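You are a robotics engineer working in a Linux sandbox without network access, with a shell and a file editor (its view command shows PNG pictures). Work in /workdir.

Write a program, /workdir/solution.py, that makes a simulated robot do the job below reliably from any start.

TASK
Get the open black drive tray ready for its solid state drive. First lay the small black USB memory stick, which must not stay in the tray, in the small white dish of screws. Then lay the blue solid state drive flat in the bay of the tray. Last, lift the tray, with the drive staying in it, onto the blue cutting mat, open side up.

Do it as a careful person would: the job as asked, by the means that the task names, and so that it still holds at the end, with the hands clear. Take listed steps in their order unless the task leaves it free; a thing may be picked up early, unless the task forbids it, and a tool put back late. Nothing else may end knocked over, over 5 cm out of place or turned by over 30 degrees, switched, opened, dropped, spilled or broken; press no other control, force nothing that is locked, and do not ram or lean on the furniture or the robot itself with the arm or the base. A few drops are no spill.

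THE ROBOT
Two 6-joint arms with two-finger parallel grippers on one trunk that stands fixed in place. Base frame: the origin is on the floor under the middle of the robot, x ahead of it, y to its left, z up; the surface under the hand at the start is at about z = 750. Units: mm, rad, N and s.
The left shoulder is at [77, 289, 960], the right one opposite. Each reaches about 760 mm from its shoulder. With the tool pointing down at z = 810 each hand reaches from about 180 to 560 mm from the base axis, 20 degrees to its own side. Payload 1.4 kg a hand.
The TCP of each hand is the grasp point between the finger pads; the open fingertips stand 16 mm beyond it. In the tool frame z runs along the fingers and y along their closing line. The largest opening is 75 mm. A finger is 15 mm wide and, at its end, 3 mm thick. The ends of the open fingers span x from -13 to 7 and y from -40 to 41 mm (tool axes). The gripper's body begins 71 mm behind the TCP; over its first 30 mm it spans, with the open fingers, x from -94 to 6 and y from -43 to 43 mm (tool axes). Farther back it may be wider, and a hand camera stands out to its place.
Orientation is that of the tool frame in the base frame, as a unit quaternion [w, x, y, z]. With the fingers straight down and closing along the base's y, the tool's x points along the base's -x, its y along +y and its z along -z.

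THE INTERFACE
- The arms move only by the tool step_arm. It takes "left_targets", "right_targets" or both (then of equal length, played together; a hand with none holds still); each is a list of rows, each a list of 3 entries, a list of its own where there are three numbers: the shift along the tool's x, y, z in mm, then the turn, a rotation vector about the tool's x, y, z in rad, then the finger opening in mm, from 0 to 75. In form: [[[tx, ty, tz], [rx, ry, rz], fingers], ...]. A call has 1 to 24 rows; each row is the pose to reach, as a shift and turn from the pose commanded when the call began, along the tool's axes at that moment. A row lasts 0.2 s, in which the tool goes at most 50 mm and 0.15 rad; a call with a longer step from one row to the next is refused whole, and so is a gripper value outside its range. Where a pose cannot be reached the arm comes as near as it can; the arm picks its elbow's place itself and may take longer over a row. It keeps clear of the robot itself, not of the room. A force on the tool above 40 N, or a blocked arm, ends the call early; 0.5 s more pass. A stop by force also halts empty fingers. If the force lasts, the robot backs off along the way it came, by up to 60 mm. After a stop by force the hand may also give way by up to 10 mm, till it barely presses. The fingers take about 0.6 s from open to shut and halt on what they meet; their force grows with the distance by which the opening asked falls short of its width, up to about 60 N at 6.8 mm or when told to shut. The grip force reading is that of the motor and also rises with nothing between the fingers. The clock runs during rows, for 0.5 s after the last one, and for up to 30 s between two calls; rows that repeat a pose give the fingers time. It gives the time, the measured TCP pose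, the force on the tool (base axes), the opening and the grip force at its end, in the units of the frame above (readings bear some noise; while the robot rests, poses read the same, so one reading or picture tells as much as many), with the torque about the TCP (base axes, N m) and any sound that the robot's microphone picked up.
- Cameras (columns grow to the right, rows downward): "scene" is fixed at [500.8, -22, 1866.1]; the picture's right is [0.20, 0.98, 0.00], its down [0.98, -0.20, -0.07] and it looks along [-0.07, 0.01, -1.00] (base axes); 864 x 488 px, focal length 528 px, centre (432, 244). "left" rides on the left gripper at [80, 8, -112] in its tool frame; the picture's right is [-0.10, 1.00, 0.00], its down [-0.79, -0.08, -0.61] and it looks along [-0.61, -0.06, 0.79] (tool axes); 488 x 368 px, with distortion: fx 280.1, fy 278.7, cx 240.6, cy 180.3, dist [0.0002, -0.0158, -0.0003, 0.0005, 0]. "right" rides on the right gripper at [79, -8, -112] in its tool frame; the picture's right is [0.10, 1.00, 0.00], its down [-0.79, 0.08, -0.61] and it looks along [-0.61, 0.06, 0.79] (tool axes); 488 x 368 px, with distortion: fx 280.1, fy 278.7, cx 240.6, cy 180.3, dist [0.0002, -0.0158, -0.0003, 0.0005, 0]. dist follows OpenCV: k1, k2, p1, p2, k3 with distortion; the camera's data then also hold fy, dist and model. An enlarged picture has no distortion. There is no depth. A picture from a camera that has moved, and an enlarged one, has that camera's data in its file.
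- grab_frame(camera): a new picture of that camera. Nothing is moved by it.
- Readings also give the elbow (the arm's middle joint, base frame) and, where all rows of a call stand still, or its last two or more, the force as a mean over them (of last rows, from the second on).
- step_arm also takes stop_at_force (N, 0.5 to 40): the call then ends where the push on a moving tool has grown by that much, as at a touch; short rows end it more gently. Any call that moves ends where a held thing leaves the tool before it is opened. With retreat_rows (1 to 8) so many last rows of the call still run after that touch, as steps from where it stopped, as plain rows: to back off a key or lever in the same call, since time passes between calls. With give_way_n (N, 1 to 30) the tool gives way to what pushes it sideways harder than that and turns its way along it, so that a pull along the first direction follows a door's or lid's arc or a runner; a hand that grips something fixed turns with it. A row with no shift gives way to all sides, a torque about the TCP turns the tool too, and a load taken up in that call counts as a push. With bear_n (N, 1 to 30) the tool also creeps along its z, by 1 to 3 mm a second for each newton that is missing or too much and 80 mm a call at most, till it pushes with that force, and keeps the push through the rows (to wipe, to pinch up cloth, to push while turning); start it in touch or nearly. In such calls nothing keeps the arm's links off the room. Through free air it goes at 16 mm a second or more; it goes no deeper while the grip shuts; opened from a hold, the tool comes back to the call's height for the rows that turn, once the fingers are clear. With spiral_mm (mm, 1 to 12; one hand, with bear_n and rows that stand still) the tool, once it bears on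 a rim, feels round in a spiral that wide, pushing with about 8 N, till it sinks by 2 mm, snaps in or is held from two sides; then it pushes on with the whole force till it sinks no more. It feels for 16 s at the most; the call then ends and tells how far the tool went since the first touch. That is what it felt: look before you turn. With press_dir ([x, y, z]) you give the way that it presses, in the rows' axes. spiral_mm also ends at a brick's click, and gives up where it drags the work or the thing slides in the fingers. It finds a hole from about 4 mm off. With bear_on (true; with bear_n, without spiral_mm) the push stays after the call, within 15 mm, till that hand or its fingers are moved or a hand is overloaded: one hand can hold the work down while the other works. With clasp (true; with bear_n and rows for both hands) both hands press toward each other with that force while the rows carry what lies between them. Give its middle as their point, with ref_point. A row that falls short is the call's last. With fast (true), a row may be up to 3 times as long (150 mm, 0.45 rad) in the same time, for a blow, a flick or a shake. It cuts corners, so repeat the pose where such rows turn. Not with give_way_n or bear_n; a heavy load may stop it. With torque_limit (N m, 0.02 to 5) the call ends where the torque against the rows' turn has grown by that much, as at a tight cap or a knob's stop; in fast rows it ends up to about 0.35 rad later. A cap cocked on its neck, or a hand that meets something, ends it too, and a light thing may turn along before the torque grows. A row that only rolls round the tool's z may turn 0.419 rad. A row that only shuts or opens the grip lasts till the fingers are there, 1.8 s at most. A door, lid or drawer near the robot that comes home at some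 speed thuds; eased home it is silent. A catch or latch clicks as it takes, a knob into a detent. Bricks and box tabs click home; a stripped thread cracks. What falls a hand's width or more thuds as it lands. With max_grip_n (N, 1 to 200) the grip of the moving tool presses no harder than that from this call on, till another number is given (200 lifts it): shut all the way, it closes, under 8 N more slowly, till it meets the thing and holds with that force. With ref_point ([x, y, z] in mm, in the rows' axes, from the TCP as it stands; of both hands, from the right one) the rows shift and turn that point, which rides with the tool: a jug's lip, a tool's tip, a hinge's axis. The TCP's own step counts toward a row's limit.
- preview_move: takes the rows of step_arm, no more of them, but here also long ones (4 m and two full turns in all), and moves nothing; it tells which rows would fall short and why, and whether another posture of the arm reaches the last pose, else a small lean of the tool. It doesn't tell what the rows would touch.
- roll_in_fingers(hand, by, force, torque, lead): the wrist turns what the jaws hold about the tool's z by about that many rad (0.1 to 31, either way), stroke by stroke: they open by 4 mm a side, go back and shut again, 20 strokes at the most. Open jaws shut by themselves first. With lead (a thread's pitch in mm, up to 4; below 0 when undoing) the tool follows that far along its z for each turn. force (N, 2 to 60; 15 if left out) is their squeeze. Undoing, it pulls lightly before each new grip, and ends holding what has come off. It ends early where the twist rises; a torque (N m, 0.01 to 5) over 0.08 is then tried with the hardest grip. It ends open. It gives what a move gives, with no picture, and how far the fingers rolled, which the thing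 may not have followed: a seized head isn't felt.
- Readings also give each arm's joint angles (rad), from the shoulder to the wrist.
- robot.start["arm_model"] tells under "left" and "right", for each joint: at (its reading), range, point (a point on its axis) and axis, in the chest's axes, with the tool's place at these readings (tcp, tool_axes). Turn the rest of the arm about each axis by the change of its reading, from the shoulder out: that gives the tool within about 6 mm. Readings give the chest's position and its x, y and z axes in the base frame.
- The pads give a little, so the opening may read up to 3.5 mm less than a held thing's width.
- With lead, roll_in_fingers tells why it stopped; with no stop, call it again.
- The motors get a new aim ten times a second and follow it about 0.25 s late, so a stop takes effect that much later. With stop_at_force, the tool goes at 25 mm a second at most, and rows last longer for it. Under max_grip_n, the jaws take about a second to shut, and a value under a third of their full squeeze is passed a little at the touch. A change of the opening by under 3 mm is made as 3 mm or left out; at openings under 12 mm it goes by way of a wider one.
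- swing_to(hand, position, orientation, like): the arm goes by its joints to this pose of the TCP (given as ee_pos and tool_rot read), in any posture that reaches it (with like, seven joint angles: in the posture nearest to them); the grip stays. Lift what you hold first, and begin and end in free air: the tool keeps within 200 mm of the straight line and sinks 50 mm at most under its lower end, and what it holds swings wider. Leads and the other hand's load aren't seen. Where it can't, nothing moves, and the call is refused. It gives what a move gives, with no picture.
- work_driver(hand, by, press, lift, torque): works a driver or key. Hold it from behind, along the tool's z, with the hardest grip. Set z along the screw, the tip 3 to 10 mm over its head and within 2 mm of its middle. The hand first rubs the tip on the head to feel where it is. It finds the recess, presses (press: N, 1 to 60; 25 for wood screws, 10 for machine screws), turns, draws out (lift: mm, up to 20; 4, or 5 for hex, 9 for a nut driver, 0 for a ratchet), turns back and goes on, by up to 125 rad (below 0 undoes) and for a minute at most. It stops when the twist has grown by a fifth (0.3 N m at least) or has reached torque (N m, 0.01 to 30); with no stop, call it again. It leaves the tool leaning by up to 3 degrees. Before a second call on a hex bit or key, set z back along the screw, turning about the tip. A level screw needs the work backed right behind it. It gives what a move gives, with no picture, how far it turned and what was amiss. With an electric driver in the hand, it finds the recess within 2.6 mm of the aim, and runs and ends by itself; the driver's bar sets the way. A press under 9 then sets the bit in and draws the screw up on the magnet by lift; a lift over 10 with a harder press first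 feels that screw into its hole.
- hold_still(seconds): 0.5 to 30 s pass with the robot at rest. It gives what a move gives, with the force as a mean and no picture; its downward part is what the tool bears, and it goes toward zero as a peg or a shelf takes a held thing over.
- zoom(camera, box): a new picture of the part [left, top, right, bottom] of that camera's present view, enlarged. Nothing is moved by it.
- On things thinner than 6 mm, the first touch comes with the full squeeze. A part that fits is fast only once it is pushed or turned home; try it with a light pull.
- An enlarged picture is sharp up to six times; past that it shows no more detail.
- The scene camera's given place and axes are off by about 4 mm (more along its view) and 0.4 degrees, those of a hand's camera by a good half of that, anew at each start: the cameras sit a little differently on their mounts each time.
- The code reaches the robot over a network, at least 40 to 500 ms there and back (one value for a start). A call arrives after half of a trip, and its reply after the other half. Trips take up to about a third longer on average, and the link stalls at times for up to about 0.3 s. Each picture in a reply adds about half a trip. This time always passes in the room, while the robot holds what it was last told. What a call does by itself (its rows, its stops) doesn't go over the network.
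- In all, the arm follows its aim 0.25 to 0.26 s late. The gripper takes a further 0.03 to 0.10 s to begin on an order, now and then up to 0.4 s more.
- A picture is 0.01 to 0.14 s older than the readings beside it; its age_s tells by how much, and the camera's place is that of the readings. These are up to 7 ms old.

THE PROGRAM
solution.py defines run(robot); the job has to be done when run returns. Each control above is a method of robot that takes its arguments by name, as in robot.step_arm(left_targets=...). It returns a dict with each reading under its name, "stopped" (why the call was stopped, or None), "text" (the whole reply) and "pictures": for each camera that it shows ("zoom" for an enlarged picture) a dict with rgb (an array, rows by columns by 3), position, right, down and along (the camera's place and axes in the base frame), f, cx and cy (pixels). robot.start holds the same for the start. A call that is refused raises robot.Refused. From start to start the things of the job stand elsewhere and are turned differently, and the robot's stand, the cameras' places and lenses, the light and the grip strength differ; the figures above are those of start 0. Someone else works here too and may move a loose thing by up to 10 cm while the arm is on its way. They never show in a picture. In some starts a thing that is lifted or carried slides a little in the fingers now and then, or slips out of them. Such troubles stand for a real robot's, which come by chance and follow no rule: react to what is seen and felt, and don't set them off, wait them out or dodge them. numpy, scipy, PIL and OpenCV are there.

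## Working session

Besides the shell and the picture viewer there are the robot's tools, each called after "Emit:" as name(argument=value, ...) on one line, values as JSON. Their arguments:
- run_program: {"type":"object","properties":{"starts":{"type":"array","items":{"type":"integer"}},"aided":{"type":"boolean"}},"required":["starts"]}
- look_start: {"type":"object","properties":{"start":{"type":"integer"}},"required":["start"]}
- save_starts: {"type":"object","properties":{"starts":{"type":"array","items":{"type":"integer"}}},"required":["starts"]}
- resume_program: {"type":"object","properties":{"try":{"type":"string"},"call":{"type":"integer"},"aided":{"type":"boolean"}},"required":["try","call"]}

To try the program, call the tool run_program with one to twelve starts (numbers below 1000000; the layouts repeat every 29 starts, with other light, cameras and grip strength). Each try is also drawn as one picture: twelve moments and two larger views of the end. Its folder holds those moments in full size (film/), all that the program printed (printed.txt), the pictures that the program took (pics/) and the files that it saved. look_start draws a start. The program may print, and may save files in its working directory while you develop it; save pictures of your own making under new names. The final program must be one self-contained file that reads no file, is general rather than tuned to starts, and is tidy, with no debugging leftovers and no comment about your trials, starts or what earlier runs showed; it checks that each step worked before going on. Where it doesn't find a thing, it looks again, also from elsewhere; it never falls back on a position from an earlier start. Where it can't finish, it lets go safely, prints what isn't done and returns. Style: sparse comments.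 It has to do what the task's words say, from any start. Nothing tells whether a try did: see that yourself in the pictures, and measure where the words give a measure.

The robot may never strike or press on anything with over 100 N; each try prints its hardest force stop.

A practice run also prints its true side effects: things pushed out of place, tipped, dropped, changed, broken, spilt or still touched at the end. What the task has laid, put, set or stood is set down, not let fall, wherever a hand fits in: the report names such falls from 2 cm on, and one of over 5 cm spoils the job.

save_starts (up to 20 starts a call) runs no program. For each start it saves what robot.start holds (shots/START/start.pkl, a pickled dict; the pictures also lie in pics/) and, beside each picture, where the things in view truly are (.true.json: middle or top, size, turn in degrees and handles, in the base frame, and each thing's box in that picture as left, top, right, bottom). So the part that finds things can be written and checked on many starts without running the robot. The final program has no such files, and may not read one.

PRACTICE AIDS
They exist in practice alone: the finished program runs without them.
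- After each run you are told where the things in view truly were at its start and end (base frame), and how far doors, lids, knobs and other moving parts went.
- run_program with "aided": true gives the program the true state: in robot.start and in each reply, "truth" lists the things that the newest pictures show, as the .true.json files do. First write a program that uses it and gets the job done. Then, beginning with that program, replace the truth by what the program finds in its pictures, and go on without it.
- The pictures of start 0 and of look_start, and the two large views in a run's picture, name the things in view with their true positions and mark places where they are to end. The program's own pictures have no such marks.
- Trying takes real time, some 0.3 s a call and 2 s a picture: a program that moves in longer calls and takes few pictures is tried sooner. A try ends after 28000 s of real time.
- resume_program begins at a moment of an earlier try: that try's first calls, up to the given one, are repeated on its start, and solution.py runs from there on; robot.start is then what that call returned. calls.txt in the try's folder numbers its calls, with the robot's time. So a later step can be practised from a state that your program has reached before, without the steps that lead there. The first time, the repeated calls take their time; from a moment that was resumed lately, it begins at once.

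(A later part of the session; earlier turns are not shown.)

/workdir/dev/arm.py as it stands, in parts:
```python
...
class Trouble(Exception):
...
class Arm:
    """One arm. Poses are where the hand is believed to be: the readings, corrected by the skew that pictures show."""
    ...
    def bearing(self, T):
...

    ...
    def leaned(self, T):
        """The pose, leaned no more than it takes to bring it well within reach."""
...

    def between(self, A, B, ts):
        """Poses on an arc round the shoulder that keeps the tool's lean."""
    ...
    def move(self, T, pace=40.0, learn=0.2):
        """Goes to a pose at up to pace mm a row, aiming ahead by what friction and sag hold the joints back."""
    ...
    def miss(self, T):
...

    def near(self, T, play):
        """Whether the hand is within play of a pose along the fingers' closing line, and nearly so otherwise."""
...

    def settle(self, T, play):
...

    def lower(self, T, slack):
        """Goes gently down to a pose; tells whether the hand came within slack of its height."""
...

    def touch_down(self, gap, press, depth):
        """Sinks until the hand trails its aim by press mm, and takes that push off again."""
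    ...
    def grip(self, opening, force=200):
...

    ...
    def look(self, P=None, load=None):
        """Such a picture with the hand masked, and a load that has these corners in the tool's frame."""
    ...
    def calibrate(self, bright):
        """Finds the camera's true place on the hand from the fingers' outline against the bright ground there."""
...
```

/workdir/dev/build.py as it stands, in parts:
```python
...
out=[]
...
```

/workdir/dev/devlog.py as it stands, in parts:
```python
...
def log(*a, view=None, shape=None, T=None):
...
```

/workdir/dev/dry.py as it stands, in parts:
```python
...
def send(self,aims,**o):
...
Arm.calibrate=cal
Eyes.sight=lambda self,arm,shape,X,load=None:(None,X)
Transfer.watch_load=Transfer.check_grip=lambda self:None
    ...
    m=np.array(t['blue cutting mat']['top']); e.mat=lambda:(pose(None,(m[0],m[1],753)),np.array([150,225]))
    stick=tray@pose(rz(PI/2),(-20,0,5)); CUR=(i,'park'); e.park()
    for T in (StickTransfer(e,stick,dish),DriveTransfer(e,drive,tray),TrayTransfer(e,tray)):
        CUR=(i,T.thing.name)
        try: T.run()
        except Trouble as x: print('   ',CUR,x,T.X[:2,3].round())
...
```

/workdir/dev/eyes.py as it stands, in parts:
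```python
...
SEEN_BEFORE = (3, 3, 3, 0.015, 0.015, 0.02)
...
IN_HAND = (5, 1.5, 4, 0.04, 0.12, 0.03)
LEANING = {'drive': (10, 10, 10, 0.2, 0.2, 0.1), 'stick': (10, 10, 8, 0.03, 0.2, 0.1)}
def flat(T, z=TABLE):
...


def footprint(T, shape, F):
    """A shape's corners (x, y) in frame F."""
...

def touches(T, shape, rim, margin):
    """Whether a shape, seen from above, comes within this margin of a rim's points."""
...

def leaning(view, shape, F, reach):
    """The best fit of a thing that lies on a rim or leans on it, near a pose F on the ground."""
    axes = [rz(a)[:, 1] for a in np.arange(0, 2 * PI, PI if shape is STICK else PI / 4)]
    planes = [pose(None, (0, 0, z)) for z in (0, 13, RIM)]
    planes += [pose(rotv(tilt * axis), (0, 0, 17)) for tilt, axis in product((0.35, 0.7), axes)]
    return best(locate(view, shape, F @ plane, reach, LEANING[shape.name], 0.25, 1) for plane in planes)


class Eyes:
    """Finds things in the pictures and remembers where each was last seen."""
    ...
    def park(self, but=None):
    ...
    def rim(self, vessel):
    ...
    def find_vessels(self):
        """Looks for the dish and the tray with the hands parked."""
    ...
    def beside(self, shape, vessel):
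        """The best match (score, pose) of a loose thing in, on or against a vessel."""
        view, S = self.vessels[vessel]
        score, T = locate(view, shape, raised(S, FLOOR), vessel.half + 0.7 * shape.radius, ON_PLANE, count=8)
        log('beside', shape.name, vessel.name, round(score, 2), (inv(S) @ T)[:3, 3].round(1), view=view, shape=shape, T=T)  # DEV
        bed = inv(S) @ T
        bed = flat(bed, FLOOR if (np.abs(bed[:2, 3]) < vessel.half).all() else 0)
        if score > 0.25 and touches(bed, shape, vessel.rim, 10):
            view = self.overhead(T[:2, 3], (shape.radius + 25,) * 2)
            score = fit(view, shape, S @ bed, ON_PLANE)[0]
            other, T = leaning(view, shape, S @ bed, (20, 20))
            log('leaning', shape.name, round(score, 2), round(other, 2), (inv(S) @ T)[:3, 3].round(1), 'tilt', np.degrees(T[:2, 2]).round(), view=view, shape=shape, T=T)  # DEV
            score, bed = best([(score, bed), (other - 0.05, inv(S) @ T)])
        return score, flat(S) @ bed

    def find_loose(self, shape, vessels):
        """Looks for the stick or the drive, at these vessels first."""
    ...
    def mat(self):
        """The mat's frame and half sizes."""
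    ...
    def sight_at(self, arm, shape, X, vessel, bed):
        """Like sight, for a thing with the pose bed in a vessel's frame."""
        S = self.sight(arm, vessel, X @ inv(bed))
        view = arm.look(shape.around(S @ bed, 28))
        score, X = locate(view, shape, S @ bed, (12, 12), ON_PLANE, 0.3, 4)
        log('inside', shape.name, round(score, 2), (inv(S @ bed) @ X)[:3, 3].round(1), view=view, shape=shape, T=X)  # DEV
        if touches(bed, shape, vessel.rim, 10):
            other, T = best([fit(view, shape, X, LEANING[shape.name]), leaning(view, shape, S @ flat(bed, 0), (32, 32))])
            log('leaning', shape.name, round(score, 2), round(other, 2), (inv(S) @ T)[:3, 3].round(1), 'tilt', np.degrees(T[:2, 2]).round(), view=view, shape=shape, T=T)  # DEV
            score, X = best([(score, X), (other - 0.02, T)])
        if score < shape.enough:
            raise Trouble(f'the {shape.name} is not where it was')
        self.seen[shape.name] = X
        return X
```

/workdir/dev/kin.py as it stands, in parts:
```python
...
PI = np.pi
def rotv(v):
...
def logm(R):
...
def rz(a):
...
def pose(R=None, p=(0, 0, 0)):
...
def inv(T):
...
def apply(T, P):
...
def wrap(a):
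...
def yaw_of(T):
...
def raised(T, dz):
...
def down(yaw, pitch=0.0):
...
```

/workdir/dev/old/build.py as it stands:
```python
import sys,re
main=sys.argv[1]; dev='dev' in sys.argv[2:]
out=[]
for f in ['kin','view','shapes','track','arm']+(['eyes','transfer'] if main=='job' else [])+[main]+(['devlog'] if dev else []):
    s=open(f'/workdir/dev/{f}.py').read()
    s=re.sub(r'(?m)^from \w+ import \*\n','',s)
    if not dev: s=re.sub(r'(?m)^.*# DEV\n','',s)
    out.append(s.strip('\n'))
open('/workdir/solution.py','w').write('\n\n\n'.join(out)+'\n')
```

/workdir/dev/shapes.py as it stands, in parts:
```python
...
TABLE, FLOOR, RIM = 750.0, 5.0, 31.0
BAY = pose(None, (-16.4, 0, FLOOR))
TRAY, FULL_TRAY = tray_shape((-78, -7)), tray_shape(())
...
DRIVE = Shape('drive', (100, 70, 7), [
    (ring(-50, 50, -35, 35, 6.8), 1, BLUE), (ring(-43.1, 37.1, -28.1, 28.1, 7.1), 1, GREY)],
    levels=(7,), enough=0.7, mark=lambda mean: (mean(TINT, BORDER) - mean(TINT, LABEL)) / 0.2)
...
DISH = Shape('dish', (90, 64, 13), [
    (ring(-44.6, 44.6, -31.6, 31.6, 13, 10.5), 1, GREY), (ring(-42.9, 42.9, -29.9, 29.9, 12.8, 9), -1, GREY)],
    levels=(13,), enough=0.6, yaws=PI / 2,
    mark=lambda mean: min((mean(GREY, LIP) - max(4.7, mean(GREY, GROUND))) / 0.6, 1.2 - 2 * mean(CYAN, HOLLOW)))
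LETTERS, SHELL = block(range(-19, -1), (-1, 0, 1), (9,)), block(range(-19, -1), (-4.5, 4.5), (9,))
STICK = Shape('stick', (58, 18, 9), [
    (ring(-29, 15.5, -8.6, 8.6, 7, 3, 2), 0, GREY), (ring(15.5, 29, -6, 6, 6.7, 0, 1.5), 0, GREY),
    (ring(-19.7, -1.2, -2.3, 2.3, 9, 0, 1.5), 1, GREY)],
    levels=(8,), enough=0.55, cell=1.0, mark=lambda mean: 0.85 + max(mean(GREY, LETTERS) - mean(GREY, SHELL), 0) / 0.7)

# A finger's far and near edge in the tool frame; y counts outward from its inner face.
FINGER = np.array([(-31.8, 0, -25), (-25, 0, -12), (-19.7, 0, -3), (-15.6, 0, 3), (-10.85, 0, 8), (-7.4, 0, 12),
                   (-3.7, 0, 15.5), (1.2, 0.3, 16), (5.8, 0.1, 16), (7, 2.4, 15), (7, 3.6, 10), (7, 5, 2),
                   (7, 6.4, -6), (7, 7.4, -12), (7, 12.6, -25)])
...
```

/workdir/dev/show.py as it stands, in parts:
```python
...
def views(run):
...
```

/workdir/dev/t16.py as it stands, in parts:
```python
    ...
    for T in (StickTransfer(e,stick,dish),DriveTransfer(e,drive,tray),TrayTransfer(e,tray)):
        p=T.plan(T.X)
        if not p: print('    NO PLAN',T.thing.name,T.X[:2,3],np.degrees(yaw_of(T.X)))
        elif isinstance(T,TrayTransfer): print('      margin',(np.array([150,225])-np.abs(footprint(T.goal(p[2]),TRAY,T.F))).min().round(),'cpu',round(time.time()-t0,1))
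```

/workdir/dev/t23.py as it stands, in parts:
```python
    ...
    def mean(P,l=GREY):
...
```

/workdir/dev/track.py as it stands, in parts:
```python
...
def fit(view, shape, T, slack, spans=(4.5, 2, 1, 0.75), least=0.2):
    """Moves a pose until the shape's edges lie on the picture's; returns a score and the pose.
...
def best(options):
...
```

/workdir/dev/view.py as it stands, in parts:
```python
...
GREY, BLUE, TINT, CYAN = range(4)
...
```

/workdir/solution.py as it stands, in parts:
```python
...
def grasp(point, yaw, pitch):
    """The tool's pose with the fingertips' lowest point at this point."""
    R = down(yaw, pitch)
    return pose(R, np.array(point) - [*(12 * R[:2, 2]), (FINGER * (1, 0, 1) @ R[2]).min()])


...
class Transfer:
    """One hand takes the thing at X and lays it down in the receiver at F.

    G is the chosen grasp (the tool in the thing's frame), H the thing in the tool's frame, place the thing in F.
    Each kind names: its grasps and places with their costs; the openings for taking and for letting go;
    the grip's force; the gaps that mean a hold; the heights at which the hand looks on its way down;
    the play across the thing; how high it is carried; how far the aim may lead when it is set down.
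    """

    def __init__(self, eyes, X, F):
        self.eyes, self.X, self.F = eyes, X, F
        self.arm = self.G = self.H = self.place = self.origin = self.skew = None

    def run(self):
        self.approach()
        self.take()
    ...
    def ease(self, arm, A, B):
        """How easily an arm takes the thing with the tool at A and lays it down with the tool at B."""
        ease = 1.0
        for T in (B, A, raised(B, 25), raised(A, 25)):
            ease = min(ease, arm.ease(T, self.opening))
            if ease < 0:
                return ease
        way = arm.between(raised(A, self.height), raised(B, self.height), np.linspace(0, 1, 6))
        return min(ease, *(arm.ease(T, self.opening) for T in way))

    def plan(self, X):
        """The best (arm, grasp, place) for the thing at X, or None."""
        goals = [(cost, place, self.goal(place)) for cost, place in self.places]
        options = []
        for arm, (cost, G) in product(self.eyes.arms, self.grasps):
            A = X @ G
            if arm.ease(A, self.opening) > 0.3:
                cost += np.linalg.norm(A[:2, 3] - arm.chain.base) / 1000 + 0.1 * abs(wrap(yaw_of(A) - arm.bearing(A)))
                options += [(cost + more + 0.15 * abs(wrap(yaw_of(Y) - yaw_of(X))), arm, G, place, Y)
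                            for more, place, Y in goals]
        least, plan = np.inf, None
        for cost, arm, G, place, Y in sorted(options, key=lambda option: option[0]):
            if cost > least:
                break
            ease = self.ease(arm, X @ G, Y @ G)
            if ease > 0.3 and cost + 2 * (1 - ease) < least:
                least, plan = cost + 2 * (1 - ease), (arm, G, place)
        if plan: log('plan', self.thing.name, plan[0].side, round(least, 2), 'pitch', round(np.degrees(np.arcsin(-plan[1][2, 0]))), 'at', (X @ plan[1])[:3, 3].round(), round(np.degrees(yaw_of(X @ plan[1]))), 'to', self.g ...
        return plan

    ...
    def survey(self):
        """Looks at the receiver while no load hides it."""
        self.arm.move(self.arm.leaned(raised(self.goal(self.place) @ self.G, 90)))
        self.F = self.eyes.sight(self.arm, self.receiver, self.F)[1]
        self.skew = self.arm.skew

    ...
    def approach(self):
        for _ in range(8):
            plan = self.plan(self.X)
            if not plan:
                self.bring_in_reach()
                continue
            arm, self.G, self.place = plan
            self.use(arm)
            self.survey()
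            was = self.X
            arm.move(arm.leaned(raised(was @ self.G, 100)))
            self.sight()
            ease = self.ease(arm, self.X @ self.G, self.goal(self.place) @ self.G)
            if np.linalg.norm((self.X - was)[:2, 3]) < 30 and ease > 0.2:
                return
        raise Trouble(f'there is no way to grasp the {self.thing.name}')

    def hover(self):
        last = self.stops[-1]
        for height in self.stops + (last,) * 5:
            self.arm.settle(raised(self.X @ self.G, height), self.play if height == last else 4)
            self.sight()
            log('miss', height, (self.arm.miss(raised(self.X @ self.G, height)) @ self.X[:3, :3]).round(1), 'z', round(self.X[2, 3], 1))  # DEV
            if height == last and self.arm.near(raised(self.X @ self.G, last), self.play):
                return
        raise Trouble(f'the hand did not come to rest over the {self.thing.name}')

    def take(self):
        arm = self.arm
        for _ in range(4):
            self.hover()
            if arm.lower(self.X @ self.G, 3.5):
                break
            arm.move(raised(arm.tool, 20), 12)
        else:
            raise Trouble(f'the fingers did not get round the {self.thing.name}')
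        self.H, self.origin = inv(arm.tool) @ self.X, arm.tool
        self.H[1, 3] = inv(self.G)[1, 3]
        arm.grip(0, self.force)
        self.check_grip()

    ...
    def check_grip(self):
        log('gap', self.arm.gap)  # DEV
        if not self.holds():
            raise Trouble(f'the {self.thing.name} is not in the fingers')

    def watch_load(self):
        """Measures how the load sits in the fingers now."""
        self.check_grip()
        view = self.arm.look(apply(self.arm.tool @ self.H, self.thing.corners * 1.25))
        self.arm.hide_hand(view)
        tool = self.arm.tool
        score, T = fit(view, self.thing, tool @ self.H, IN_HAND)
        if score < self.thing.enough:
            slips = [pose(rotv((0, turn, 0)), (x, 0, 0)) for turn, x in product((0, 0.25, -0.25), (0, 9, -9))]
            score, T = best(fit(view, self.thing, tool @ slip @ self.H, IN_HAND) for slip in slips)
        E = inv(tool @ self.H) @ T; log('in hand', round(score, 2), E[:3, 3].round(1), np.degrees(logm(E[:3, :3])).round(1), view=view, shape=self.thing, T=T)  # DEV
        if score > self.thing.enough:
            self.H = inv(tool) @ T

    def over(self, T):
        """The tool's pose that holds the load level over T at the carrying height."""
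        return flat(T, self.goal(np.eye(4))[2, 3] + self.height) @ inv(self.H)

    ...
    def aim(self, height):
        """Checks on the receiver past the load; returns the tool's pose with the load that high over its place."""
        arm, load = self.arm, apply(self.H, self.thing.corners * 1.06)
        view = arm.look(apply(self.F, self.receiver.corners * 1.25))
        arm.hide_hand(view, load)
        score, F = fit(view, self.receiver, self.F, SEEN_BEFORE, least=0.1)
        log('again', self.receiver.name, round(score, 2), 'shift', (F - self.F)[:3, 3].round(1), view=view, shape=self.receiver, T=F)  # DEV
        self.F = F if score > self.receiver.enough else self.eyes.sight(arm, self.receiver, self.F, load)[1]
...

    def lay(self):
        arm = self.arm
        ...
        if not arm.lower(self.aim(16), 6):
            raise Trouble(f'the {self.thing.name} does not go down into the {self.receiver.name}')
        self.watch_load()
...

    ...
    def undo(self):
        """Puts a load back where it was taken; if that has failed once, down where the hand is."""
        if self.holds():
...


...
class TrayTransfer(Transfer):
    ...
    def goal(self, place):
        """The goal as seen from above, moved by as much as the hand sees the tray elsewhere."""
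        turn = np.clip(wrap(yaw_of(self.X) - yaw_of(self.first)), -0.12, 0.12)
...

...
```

```bash
cd /workdir/dev; python3 - <<'EOF'
def sub(f,a,b):
    s=open(f).read(); assert s.count(a)==1,(f,a,s.count(a)); open(f,'w').write(s.replace(a,b))
sub('shapes.py','''cell=1.0, mark=lambda mean: 0.85 + max(mean(GREY, LETTERS) - mean(GREY, SHELL), 0) / 0.7)''','''cell=1.0,
    mark=lambda mean: min(0.75 + max(mean(GREY, LETTERS) - mean(GREY, SHELL), 0) / 0.8, 1.6 - 4 * mean(TINT, SHELL)))''')
EOF
cat > t24.py <<'EOF'
from show import *
import eyes as EY, time, re
from eyes import *
EY.log=lambda *a,**k:None
for run in sorted(glob.glob('/workdir/runs/01[123]*')):
    out=[]; done=set()
    V=views(run[14:])
    for i,(n,text,v,sh,T) in enumerate(V[:-1]):
        m=re.match(r'(area|close) (tray|dish)',text)
        if not m or not V[i+1][1].startswith('inside'): continue
        key=(sh.name,V[i+1][1][:12],float(V[i+1][1].split()[2])>0.6)
        if key in done: continue
        done.add(key)
        e=Eyes.__new__(Eyes); e.seen={}; e.overhead=lambda *a:v; e.vessels={sh:(v,T)}
        sc,X=e.beside(STICK,sh); b=inv(flat(T))@X
        out.append(f"{sh.name}[{V[i+1][1][7:17]}] {sc:.2f}"+(f" z{b[2,3]:.0f}" if abs(b[2,3]-5)>.1 else ''))
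    print(run[18:],' | '.join(out))
EOF
time python3 t24.py
```

```text
start7 dish[stick 0.4 ] 0.41 | tray[stick 0.81] 0.79 | dish[stick 0.9 ] 0.86 | tray[drive 0.02] 0.35 | tray[drive 0.99] 0.40
start8 dish[stick 0.38] 0.46 | tray[stick 0.72] 0.72 | dish[stick 0.89] 0.87 | tray[drive 0.0 ] 0.43 | tray[drive 0.96] 0.62
start10 dish[stick 0.27] 0.38 | tray[stick 0.79] 0.79 | dish[stick 0.9 ] 0.84 | tray[drive 0.0 ] 0.47 | tray[drive 0.98] 0.50
start11 dish[stick 0.33] 0.40 | tray[stick 0.69] 0.69 | dish[stick 0.73] 0.73 | tray[drive 0.04] 0.43 | tray[drive 0.99] 0.44
start12 dish[stick 0.3 ] 0.36 z-2 | tray[stick 0.84] 0.84 | dish[stick 0.91] 0.85 | tray[drive 0.01] 0.36 | tray[drive 0.99] 0.53
start13 dish[stick 0.43] 0.49 z0 | tray[stick 0.73] 0.69 | dish[stick 0.73] 0.70 | tray[drive 0.01] 0.46 | tray[drive 0.99] 0.50
start14 dish[stick 0.38] 0.38 z0 | tray[stick 0.77] 0.78 | dish[stick 0.78] 0.76 | tray[drive 0.01] 0.48 z28 | tray[drive 0.98] 0.40
start15 dish[stick 0.42] 0.41 | tray[stick 0.75] 0.75 | dish[stick 0.79] 0.74 | tray[drive 0.01] 0.41 | tray[drive 0.99] 0.43
start16 dish[stick 0.35] 0.40 | tray[stick 0.79] 0.79 | dish[stick 0.94] 0.91 | tray[drive 0.01] 0.47 | tray[drive 0.96] 0.50
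start17 dish[stick 0.33] 0.43 | tray[stick 0.77] 0.77 | dish[stick 0.86] 0.86 | tray[drive 0.01] 0.41 z0 | tray[drive 1.0 ] 0.53
start18 dish[stick 0.41] 0.33 z0 | tray[stick 0.77] 0.77 | dish[stick 0.82] 0.79 z35 | tray[drive 0.01] 0.49 z0 | tray[drive 0.99] 0.53
start9 dish[stick 0.35] 0.34 | tray[stick 0.8 ] 0.80 | dish[stick 0.87] 0.85 | tray[drive 0.02] 0.42 | tray[drive 0.99] 0.36 z0
start19 dish[stick 0.39] 0.33 | tray[stick 0.81] 0.78 | dish[stick 0.88] 0.84 z18 | tray[drive 0.03] 0.37
start20 dish[stick 0.4 ] 0.45 | tray[stick 0.69] 0.69 | dish[stick 0.85] 0.84 | tray[drive 0.03] 0.51
start21 dish[stick 0.32] 0.45 | tray[stick 0.79] 0.79 | dish[stick 0.87] 0.81 | tray[drive 0.02] 0.41
start22 dish[stick 0.29] 0.32 | tray[stick 0.73] 0.73 | dish[stick 0.89] 0.85 | tray[drive 0.01] 0.49 z0
start23 dish[stick 0.53] 0.43 z0 | tray[drive 0.04] 0.75
start24 dish[stick 0.38] 0.36 | tray[stick 0.78] 0.78 | dish[stick 0.88] 0.86 | tray[drive 0.01] 0.36
start25 dish[stick 0.4 ] 0.41 | tray[stick 0.7 ] 0.69 | dish[stick 0.87] 0.87 | tray[drive 0.0 ] 0.50
start26 dish[stick 0.28] 0.34 | tray[stick 0.8 ] 0.80 | dish[stick 0.9 ] 0.88 | tray[drive 0.01] 0.47
real	0m55.061s
user	0m53.419s
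sys	0m1.523s
```

```bash
cd /workdir/dev; python3 - <<'EOF'
def sub(f,a,b):
    s=open(f).read(); assert s.count(a)==1,(f,a,s.count(a)); open(f,'w').write(s.replace(a,b))
sub('eyes.py','''def leaning(view, shape, F, reach):
    """The best fit of a thing that lies on a rim or leans on it, near a pose F on the ground."""
    axes = [rz(a)[:, 1] for a in np.arange(0, 2 * PI, PI if shape is STICK else PI / 4)]
    planes = [pose(None, (0, 0, z)) for z in (0, 13, RIM)]
    planes += [pose(rotv(tilt * axis), (0, 0, 17)) for tilt, axis in product((0.35, 0.7), axes)]
''','''def leaning(view, shape, F, reach, vessel):
    """The best fit of a thing that lies on a vessel's rim or leans on it, near a pose F on the ground."""
    top = vessel.corners[-1, 2]
    axes = [rz(a)[:, 1] for a in np.arange(0, 2 * PI, PI if shape is STICK else PI / 4)]
    planes = [pose(None, (0, 0, z)) for z in (0, top)]
    planes += [pose(rotv(top / run * axis), (0, 0, 0.6 * top)) for run, axis in product((90, 45), axes)]
''')
sub('eyes.py','leaning(view, shape, S @ bed, (20, 20))','leaning(view, shape, S @ flat(bed, 0), (20, 20), vessel)')
sub('eyes.py','''            other, T = best([fit(view, shape, X, LEANING[shape.name]), leaning(view, shape, S @ flat(bed, 0), (32, 32))])
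''','''            other, T = best([fit(view, shape, X, LEANING[shape.name]),
                             leaning(view, shape, S @ flat(bed, 0), (32, 32), vessel)])
''')
EOF
cat > transfer.py <<'EOF'
from eyes import *

PITCHES = (0, 8, -8, 15, -15, 22, -22, 30)


def grasp(point, yaw, pitch):
    """The tool's pose with the fingertips' lowest point at this point."""
    R = down(yaw, pitch)
    return pose(R, np.array(point) - [*(12 * R[:2, 2]), (FINGER * (1, 0, 1) @ R[2]).min()])


def grasps(points, pitches=PITCHES, yaws=(0, PI)):
    """Grasps with their costs, in a thing's frame, at points given as (cost, (x, y, z))."""
    return [(cost + 0.5 * abs(pitch), grasp(point, yaw, pitch))
            for (cost, point), yaw, pitch in product(points, yaws, np.radians(pitches))]


def pinches(offsets):
    """Points along a flat thing's middle line, at three depths."""
    return [(abs(x) / 30 + cost, (x, 0, z)) for x, (cost, z) in product(offsets, ((0, 1), (0.4, 2.5), (1, 4)))]


def fouls(T, opening, rims, ground):
    """Whether the open hand at T would meet the ground or one of the points rims."""
    x, y, z = apply(inv(T), rims).T
    up = 16 - z
    tips = FINGER + (0, opening / 2, 0)
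    return (((up > 0) & (x < 9) & (x > -7 - 0.75 * up) & (np.abs(y) < opening / 2 + 5 + up / 4)).any()
            or apply(T, np.vstack([tips, tips * (1, -1, 1)]))[:, 2].min() < ground + 0.4
            or apply(T, Arm.BODY)[:, 2].min() < ground + RIM + 2)


class Transfer:
    """One hand takes the thing at X and lays it down in the receiver at F.

    G is the chosen grasp (the tool in the thing's frame), H the thing in the tool's frame, place the thing in F.
    Each kind names: its grasps and places with their costs; the vessels that it may lie in or against; the openings
    for taking and for letting go; the grip's force; the gaps that mean a hold; the heights at which the hand looks
    on its way down; the play across the thing; how high it is carried; how far the aim may lead when it is set down.
    """

    def __init__(self, eyes, X, F):
        self.eyes, self.F = eyes, F
        self.arm = self.G = self.H = self.place = self.origin = self.skew = None
        self.note(X)

    def run(self):
        self.approach()
        self.take()
        self.carry()
        self.lay()

    def note(self, X):
        """Notes where the thing lies, and its pose (bed) in a vessel that it lies in or against."""
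        self.X, self.vessel, self.bed = X, None, None
        for vessel in self.vessels:
            bed = inv(self.eyes.seen[vessel.name]) @ X
            if (np.abs(bed[:2, 3]) < vessel.half).all() or touches(bed, self.thing, vessel.rim, 15):
                self.vessel, self.bed = vessel, bed

    def sight(self):
        if self.vessel:
            self.note(self.eyes.sight_at(self.arm, self.thing, self.X, self.vessel, self.bed))
        else:
            self.note(self.eyes.sight(self.arm, self.thing, self.X))

    def goal(self, place):
        return self.F @ place

    def above(self, height):
        return self.X @ raised(self.G, height)

    def free(self, X, G, opening):
        """Whether the hand has room at the thing, if that lay at X."""
        rims = self.eyes.rim(self.vessel) if self.vessel else np.zeros((0, 3))
        return not fouls(X @ G, opening, rims, apply(X, self.thing.corners)[:, 2].min())

    def fits(self, place, G):
        return not fouls(place @ G, self.release, self.receiver.rim, place[2, 3])

    def ease(self, arm, A, B):
        """How easily an arm takes the thing with the tool at A and lays it down with the tool at B."""
        ease = 1.0
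        for T in (B, A, raised(B, 25), raised(A, 25)):
            ease = min(ease, arm.ease(T, self.opening))
            if ease < 0:
                return ease
        way = arm.between(raised(A, self.height), raised(B, self.height), np.linspace(0, 1, 6))
        return min(ease, *(arm.ease(T, self.opening) for T in way))

    def plan(self, X):
        """The best (arm, grasp, place) for the thing at X, or None."""
        goals = [(cost, place, self.goal(place)) for cost, place in self.places]
        options = []
        for (cost, G), arm in product([g for g in self.grasps if self.free(X, g[1], self.opening)], self.eyes.arms):
            A = X @ G
            if arm.ease(A, self.opening) > 0.3:
                cost += np.arccos(min(-A[2, 2], 1)) + 0.1 * abs(wrap(yaw_of(A) - arm.bearing(A)))
                cost += np.linalg.norm(A[:2, 3] - arm.chain.base) / 1000
                options += [(cost + more + 0.15 * abs(wrap(yaw_of(Y) - yaw_of(X))), arm, G, place, Y)
                            for more, place, Y in goals]
        least, plan = np.inf, None
        for cost, arm, G, place, Y in sorted(options, key=lambda option: option[0]):
            if cost > least:
                break
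            ease = self.ease(arm, X @ G, Y @ G) if self.fits(place, G) else 0
            if ease > 0.3 and cost + 2 * (1 - ease) < least:
                least, plan = cost + 2 * (1 - ease), (arm, G, place)
        if plan: log('plan', self.thing.name, plan[0].side, round(least, 2), 'pitch', round(np.degrees(np.arcsin(-plan[1][2, 0]))), 'on', apply(plan[1], (0, 0, 16)).round(1), 'at', (X @ plan[1])[:3, 3].round(), round(np.degrees(yaw_of(X @ plan[1]))), 'to', self.goal(plan[2])[:3, 3].round(), round(np.degrees(yaw_of(self.goal(plan[2])))), 'ease', round(self.ease(plan[0], X @ plan[1], self.goal(plan[2]) @ plan[1]), 2))  # DEV
        return plan

    def use(self, arm):
        self.arm = arm
        self.eyes.park(but=arm if arm.calibrated else None)
        if not arm.calibrated:
            arm.calibrate(self.eyes.mat()[0])
        arm.opening = self.opening

    def survey(self):
        """Looks at the receiver while no load hides it."""
        self.arm.move(self.arm.leaned(raised(self.goal(self.place) @ self.G, 90)))
        self.F = self.eyes.sight(self.arm, self.receiver, self.F)
        self.skew = self.arm.skew

    def look_down(self, G):
        """Looks at the thing from well above a grasp; tells whether it lies about as expected."""
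        was = self.X
        self.arm.move(self.arm.leaned(raised(was @ G, 100)))
        self.sight()
        return np.linalg.norm((self.X - was)[:2, 3]) < 30 and self.X[:3, 2] @ was[:3, 2] > 0.98

    def approach(self):
        for _ in range(8):
            plan = self.plan(self.X)
            if not plan:
                self.nudge()
                continue
            arm, self.G, self.place = plan
            self.use(arm)
            self.survey()
            if (self.look_down(self.G) and self.free(self.X, self.G, self.opening)
                    and self.ease(arm, self.above(0), self.goal(self.place) @ self.G) > 0.2):
                return
        raise Trouble(f'there is no way to grasp the {self.thing.name}')

    def way_out(self):
        """A short shift after which the thing can be grasped; a leaning thing goes downhill."""
        X, normal = self.X, self.X[:3, 2]
        if normal[2] < 0.98:
            downhill = np.cross(normal, np.cross(normal, (0, 0, 1)))
            return 22 * downhill / np.linalg.norm(downhill)
        for way, turn in product((20, 45, 65), (0, 1, -1, 2, -2, 3, -3, 4, -4, 5, -5, 6)):
            shift = way * rz(turn * PI / 6)[:, 0]
            steps = [pose(None, shift * t) @ X for t in (0.35, 0.7, 1)]
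            rims = np.vstack([self.eyes.rim(vessel) for vessel in (TRAY, DISH)])
            if not any(touches(T, self.thing, rims, 2) for T in steps) and self.plan(steps[-1]):
                return shift
        raise Trouble(f'there is no way to grasp the {self.thing.name}')

    def nudge(self):
        """Slides the thing under the fingertips to where the hand has room round it."""
        shift, gap = self.way_out(), self.thing.half[1] / 1.5
        tops = grasps([(0, (0, 0, self.thing.corners[-1, 2]))], (0, 10, -10, 22, -22), np.arange(8) * PI / 4)
        options = [(self.ease(arm, self.X @ G, pose(None, 1.5 * shift) @ self.X @ G) - cost, arm, G)
                   for arm, (cost, G) in product(self.eyes.arms, tops) if self.free(self.X, G, gap)]
        if not options:
            raise Trouble(f'there is no room for the fingers at the {self.thing.name}')
        _, arm, self.G = best(options)
        log('nudge', shift.round(), arm.side, round(_, 2))  # DEV
        self.use(arm)
        arm.opening = gap
        if not self.look_down(self.G) or self.plan(self.X):
            return
        shift = self.way_out()
        arm.move(self.above(25))
        self.sight()
        arm.settle(self.above(12), 1.5)
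        arm.lower(self.above(5), 1)
        arm.touch_down(5, 2.5, 12)
        start = raised(arm.aim, -4)
        arm.send([pose(None, shift * t) @ start for t in np.linspace(0, 1 + 20 / np.linalg.norm(shift), 20)])
        log('drawn', arm.read[:3, 3].round(1), (arm.read - arm.aim)[:3, 3].round(1))  # DEV
        arm.move(arm.leaned(raised(arm.tool, 90)), 15, learn=0)
        self.note(pose(None, shift * (0.7, 0.7, 0)) @ self.X)
        self.sight()

    def hover(self):
        last = self.stops[-1]
        for height in self.stops + (last,) * 5:
            self.arm.settle(self.above(height), self.play if height == last else 4)
            self.sight()
            log('miss', height, (self.arm.miss(self.above(height)) @ self.X[:3, :3]).round(1), 'z', round(self.X[2, 3], 1))  # DEV
            if height == last and self.arm.near(self.above(last), self.play):
                return
        raise Trouble(f'the hand did not come to rest over the {self.thing.name}')

    def take(self):
        arm = self.arm
        for _ in range(3):
            self.hover()
            if arm.lower(self.above(0), 3.5):
                break
            arm.move(self.above(self.stops[0]), 12)
        else:
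            raise Trouble(f'the fingers did not get round the {self.thing.name}')
        self.H, self.origin = inv(arm.tool) @ self.X, arm.tool
        self.H[1, 3] = inv(self.G)[1, 3]
        arm.grip(0, self.force)
        self.check_grip()

    def holds(self):
        return self.H is not None and self.gaps[0] < self.arm.gap < self.gaps[1]

    def check_grip(self):
        log('gap', self.arm.gap)  # DEV
        if not self.holds():
            raise Trouble(f'the {self.thing.name} is not in the fingers')

    def watch_load(self):
        """Measures how the load sits in the fingers now."""
        self.check_grip()
        view = self.arm.look(apply(self.arm.tool @ self.H, self.thing.corners * 1.25))
        tool = self.arm.tool
        score, T = fit(view, self.thing, tool @ self.H, IN_HAND)
        if score < self.thing.enough:
            slips = [pose(rotv((0, turn, 0)), (x, 0, 0)) for turn, x in product((0, 0.25, -0.25), (0, 9, -9))]
            score, T = best(fit(view, self.thing, tool @ slip @ self.H, IN_HAND) for slip in slips)
        E = inv(tool @ self.H) @ T; log('in hand', round(score, 2), E[:3, 3].round(1), np.degrees(logm(E[:3, :3])).round(1), view=view, shape=self.thing, T=T)  # DEV
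        if score > self.thing.enough:
            self.H = inv(tool) @ T

    def over(self, T):
        """The tool's pose that holds the load level over T at the carrying height."""
        return flat(T, self.goal(np.eye(4))[2, 3] + self.height) @ inv(self.H)

    def carry(self):
        arm = self.arm
        arm.move(raised(arm.tool, (self.over(self.X) @ self.H - self.X)[2, 3]), 12, learn=0.6)
        self.watch_load()
        if not arm.near(self.over(self.X), 3) or self.X[2, 2] < 0.995:
            arm.move(self.over(self.X), 12, learn=0.5)
        arm.skew = self.skew
        arm.move(self.over(self.goal(self.place)), 22, learn=0.4)
        self.watch_load()

    def aim(self, height):
        """Checks on the receiver past the load; returns the tool's pose with the load that high over its place."""
        arm, load = self.arm, apply(self.H, self.thing.corners * 1.06)
        view = arm.look(apply(self.F, self.receiver.corners * 1.25), load)
        score, F = fit(view, self.receiver, self.F, SEEN_BEFORE, least=0.1)
        log('again', self.receiver.name, round(score, 2), 'shift', (F - self.F)[:3, 3].round(1), view=view, shape=self.receiver, T=F)  # DEV
        self.F = F if score > self.receiver.enough else self.eyes.sight(arm, self.receiver, self.F, load)
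        return raised(self.goal(self.place), height) @ inv(self.H)

    def lay(self):
        arm = self.arm
        arm.settle(self.aim(self.height - self.place[2, 3]), 2)
        if not arm.lower(self.aim(16), 6):
            raise Trouble(f'the {self.thing.name} does not go down into the {self.receiver.name}')
        self.watch_load()
        T = self.aim(0)
        arm.settle(raised(T, 10), 1.5)
        arm.lower(raised(T, 4), 1)
        self.put_down(-arm.miss(T)[2], 12)

    def put_down(self, gap, depth):
        self.arm.touch_down(gap, self.press, depth)
        self.check_grip()
        self.let_go()

    def let_go(self):
        self.eyes.seen[self.thing.name] = flat(self.arm.tool @ self.H)
        self.H = None
        self.arm.grip(max(self.release, min(self.arm.gap + 6, 75)))
        self.arm.move(raised(self.arm.tool, self.height - 5), 12)

    def undo(self):
        """Puts a load back where it was taken; if that has failed once, down where the hand is."""
        if self.holds():
            arm, origin, self.origin = self.arm, self.origin, None
            if origin is not None and np.linalg.norm(arm.miss(origin)) > 8:
                back = raised(origin, (self.over(self.X) @ self.H - self.X)[2, 3])
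                arm.move(raised(arm.tool, arm.miss(back)[2]), 12)
                arm.move(back, 22)
                arm.lower(raised(origin, 8), 1)
            self.put_down(0, 60)
        elif self.H is not None:
            self.let_go()


class StickTransfer(Transfer):
    thing, receiver, vessels = STICK, DISH, (DISH, TRAY)
    grasps = grasps([(abs(x + 5) / 15 + cost, (x, 0, z))
                     for x, (cost, z) in product((-5, -18, 7), ((0, 2.5), (0.6, 4.5)))])
    places = [(3 * skew ** 2, pose(rz(yaw + skew), (0, 0, 8))) for yaw in (0, PI) for skew in np.arange(-3, 4) * 0.2]
    opening, release, force, gaps = 36.0, 28.0, 20, (13, 21)
    stops, play, height, press = (40, 12), 2.5, 43, 1.5


class DriveTransfer(Transfer):
    thing, receiver, vessels = DRIVE, TRAY, (TRAY,)
    grasps = grasps([(abs(x) / 30 + cost, (x, 0, z))
                     for x, (cost, z) in product((0, 20, -20, 32, -32), ((0, 1), (0.4, 2.5), (1, 4)))])
    places = [(0, BAY @ pose(rz(yaw))) for yaw in (0, PI)]
    opening, release, force, gaps = 75.0, 75.0, 35, (65, 72.5)
    stops, play, height, press = (25, 9), 0.7, 45, 2.5


class TrayTransfer(Transfer):
    thing, vessels = FULL_TRAY, ()
    grasps = grasps([(0, (0, -52, 15)), (0, (0, 52, 15))], PITCHES + (37,))
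    opening, release, force, gaps = 22.0, 18.0, 200, (0.6, 5)
    stops, play, height, press = (28,), 2.0, 30, 5

    def __init__(self, eyes, X):
        F, half = eyes.mat()
        super().__init__(eyes, X, F)
        self.first, self.places = X, []
        for yaw, margin in product(np.arange(24) * PI / 12, (45, 30, 20, 10, 0, -25)):
            room = half - margin - np.abs(rz(yaw)[:2, :2]) @ TRAY.half
            for spot in product((-1, -0.5, 0, 0.5, 1), repeat=2):
                place = pose(rz(yaw), (*(room * spot), 0))
                Y = F @ place
                if max(np.abs(spot)) == 1 and Y[0, 3] < F[0, 3]:
                    self.places.append(((45 - margin) / 25 + np.linalg.norm((Y - X)[:2, 3]) / 600, place))

    def goal(self, place):
        """The goal as seen from above, moved by as much as the hand sees the tray elsewhere."""
        turn = np.clip(wrap(yaw_of(self.X) - yaw_of(self.first)), -0.12, 0.12)
        return pose(None, np.clip((self.X - self.first)[:3, 3], -20, 20)) @ self.F @ place @ pose(rz(turn))

    def fits(self, place, G):
        return True

    def way_out(self):
        raise Trouble('the tray is out of reach')

    def survey(self):
        pass

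    def sight(self):
        super().sight()
        self.skew = self.arm.skew

    def lay(self):
        self.arm.lower(raised(self.goal(self.place), 10) @ inv(self.H), 1)
        self.put_down(4, 30)
EOF
python3 - <<'EOF'
def sub(f,a,b):
    s=open(f).read(); assert s.count(a)==1,(f,a,s.count(a)); open(f,'w').write(s.replace(a,b))
sub('transfer.py','''def pinches(offsets):
    """Points along a flat thing's middle line, at three depths."""
    return [(abs(x) / 30 + cost, (x, 0, z)) for x, (cost, z) in product(offsets, ((0, 1), (0.4, 2.5), (1, 4)))]


''','')
EOF
cat > job.py <<'EOF'
from transfer import *


class Job:
    def __init__(self, robot):
        self.eyes = Eyes(robot, [Arm(robot, 'left'), Arm(robot, 'right')])
        self.seen, self.transfer = self.eyes.seen, None

    def stick_is_in_dish(self):
        self.seen.setdefault('stick', self.seen['tray'])
        stick = self.eyes.find_loose(STICK, (DISH, TRAY))
        return (np.abs(footprint(stick, STICK, self.seen['dish'])) < DISH.half + 1).all()

    def drive_is_in_bay(self):
        drive = self.eyes.find_loose(DRIVE, (TRAY,))
        inside = (np.abs(footprint(drive, DRIVE, self.seen['tray'] @ BAY)) < (79, 53.5)).all()
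        return inside and drive[2, 2] > 0.992 and drive[2, 3] < TABLE + 18

    def tray_is_on_mat(self):
        F, half = self.eyes.mat()
        return (np.abs(footprint(self.seen['tray'], TRAY, F)) < half - 3).all()

    def move_stick(self):
        return StickTransfer(self.eyes, self.seen['stick'], self.seen['dish'])

    def move_drive(self):
        return DriveTransfer(self.eyes, self.seen['drive'], self.seen['tray'])

    def move_tray(self):
        return TrayTransfer(self.eyes, self.seen['tray'])

    def clear_hands(self):
        if self.transfer:
            self.transfer.undo()
        self.eyes.park()

    def work(self):
        """Checks the steps in their order and does the first that is not done, in rounds; returns what is left."""
        steps = [(self.stick_is_in_dish, self.move_stick, 'the USB stick is not in the dish'),
                 (self.drive_is_in_bay, self.move_drive, 'the drive is not in the bay'),
                 (self.tray_is_on_mat, self.move_tray, 'the tray is not on the mat')]
        left = steps
        for rounds in range(14, -1, -1):
            try:
                self.clear_hands()
                self.eyes.find_vessels()
                left = list(dropwhile(lambda step: step[0](), steps))
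                if not left or rounds == 0:
                    break
                self.transfer = left[0][1]()
                self.transfer.run()
            except Trouble as trouble:
                print(trouble)
        return [step[2] for step in left]


def run(robot):
    for text in Job(robot).work():
        print('Not done:', text)
EOF
python3 - <<'EOF'
s=open('dry.py').read()
s=s.replace("Eyes.sight=lambda self,arm,shape,X,load=None:(None,X)","Eyes.sight=lambda self,arm,shape,X,load=None:X\nEyes.sight_at=lambda self,arm,shape,X,*a:X")
s=s.replace("CUR=(i,'park'); e.park()","CUR=(i,'park'); e.park(); e.seen.update(tray=tray,dish=dish)")
s=s.replace("        try: T.run()","        p=T.plan(T.X)\n        if not p: print('   ',CUR,'no plan',T.X[:2,3].round())\n        elif T.thing is not FULL_TRAY and np.abs(apply(p[1],(0,0,16))-((-5,0,2.5) if T.thing is STICK else (0,0,1))).max()>3: print('   ',CUR,'on',apply(p[1],(0,0,16)).round(1))\n        try: T.run()")
open('dry.py','w').write(s)
EOF
(python3 dry.py 0 > d0.txt 2>&1 & python3 dry.py 1 > d1.txt 2>&1; wait); for k in 0 1; do echo $k; cat d$k.txt | cut -c1-150| head -30; done
```

```text
0
    (5, 'drive') on [-19.   -0.    1.5]
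    (7, 'drive') no plan [213. 172.]
    (25, 'drive') on [30.5  0.   3.2]
    (28, 'park') park/park left room 0.03 ease 0.12 big 0.74 [230. 500. 980.]
1
    (21, 'drive') no plan [167. 212.]
    (21, 'drive') run/approach/nudge/look_down left room 0.21 ease -0.04 big 0.67 [169. 213. 873.]
    (21, 'drive') run/approach/nudge left room 0.41 ease -0.51 big 0.69 [169. 213. 798.]
    (21, 'drive') run/approach/nudge/settle left room 0.46 ease 0.04 big 0.26 [169. 213. 785.]
    (21, 'drive') run/approach/nudge/lower left room 0.45 ease 0.04 big 0.07 [169. 213. 778.]
    (21, 'drive') run/approach left room 0.45 ease 0.04 big 0.08 [209. 213. 774.]
    (22, 'drive') no plan [191. 245.]
    (25, 'drive') on [30.5  0.   3.2]
    (26, 'drive') on [-20.   0.   1.]
    (28, 'park') park/park left room 0.03 ease 0.12 big 0.74 [230. 500. 980.]
```

```bash
cd /workdir/dev; python3 build.py job dev "{'drive':(-35,45)}"; python3 -c "import ast;ast.parse(open('/workdir/solution.py').read())"; cat sumup.py
```

```text
import sys,glob,re,numpy as np
for r in sorted(glob.glob(f'/workdir/runs/{sys.argv[1]}*'),key=lambda r:(r.split('/')[-1][:3],int(r.split('start')[1]))):
    L=open(r+'/dev.txt').read().replace('  ',' ').splitlines()
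    def low(pat):
        v=[float(m[1]) for l in L if (m:=re.search(pat+r' (\d\.\d+)',l))]
        return '%.2f'%min(v) if v else '-'
    print(r.split('/')[-1],L[-1],'| min sight dish',low('sight dish'),'tray',low('sight tray'),'drive',low('sight drive'),'again',low('again dish'),low('again tray'),'hand',low('in hand'),'cal',low(r'calibrate \w+'),'| lowers',sum('lower' in l for l in L),'hovers',sum(' miss ' in l for l in L),'plans',sum(' plan ' in l for l in L),'sweeps',sum('sweep' in l for l in L))
    for l in L:
        if 'PRINT' in l or 'drawn' in l: print('     ',l[:140])
```

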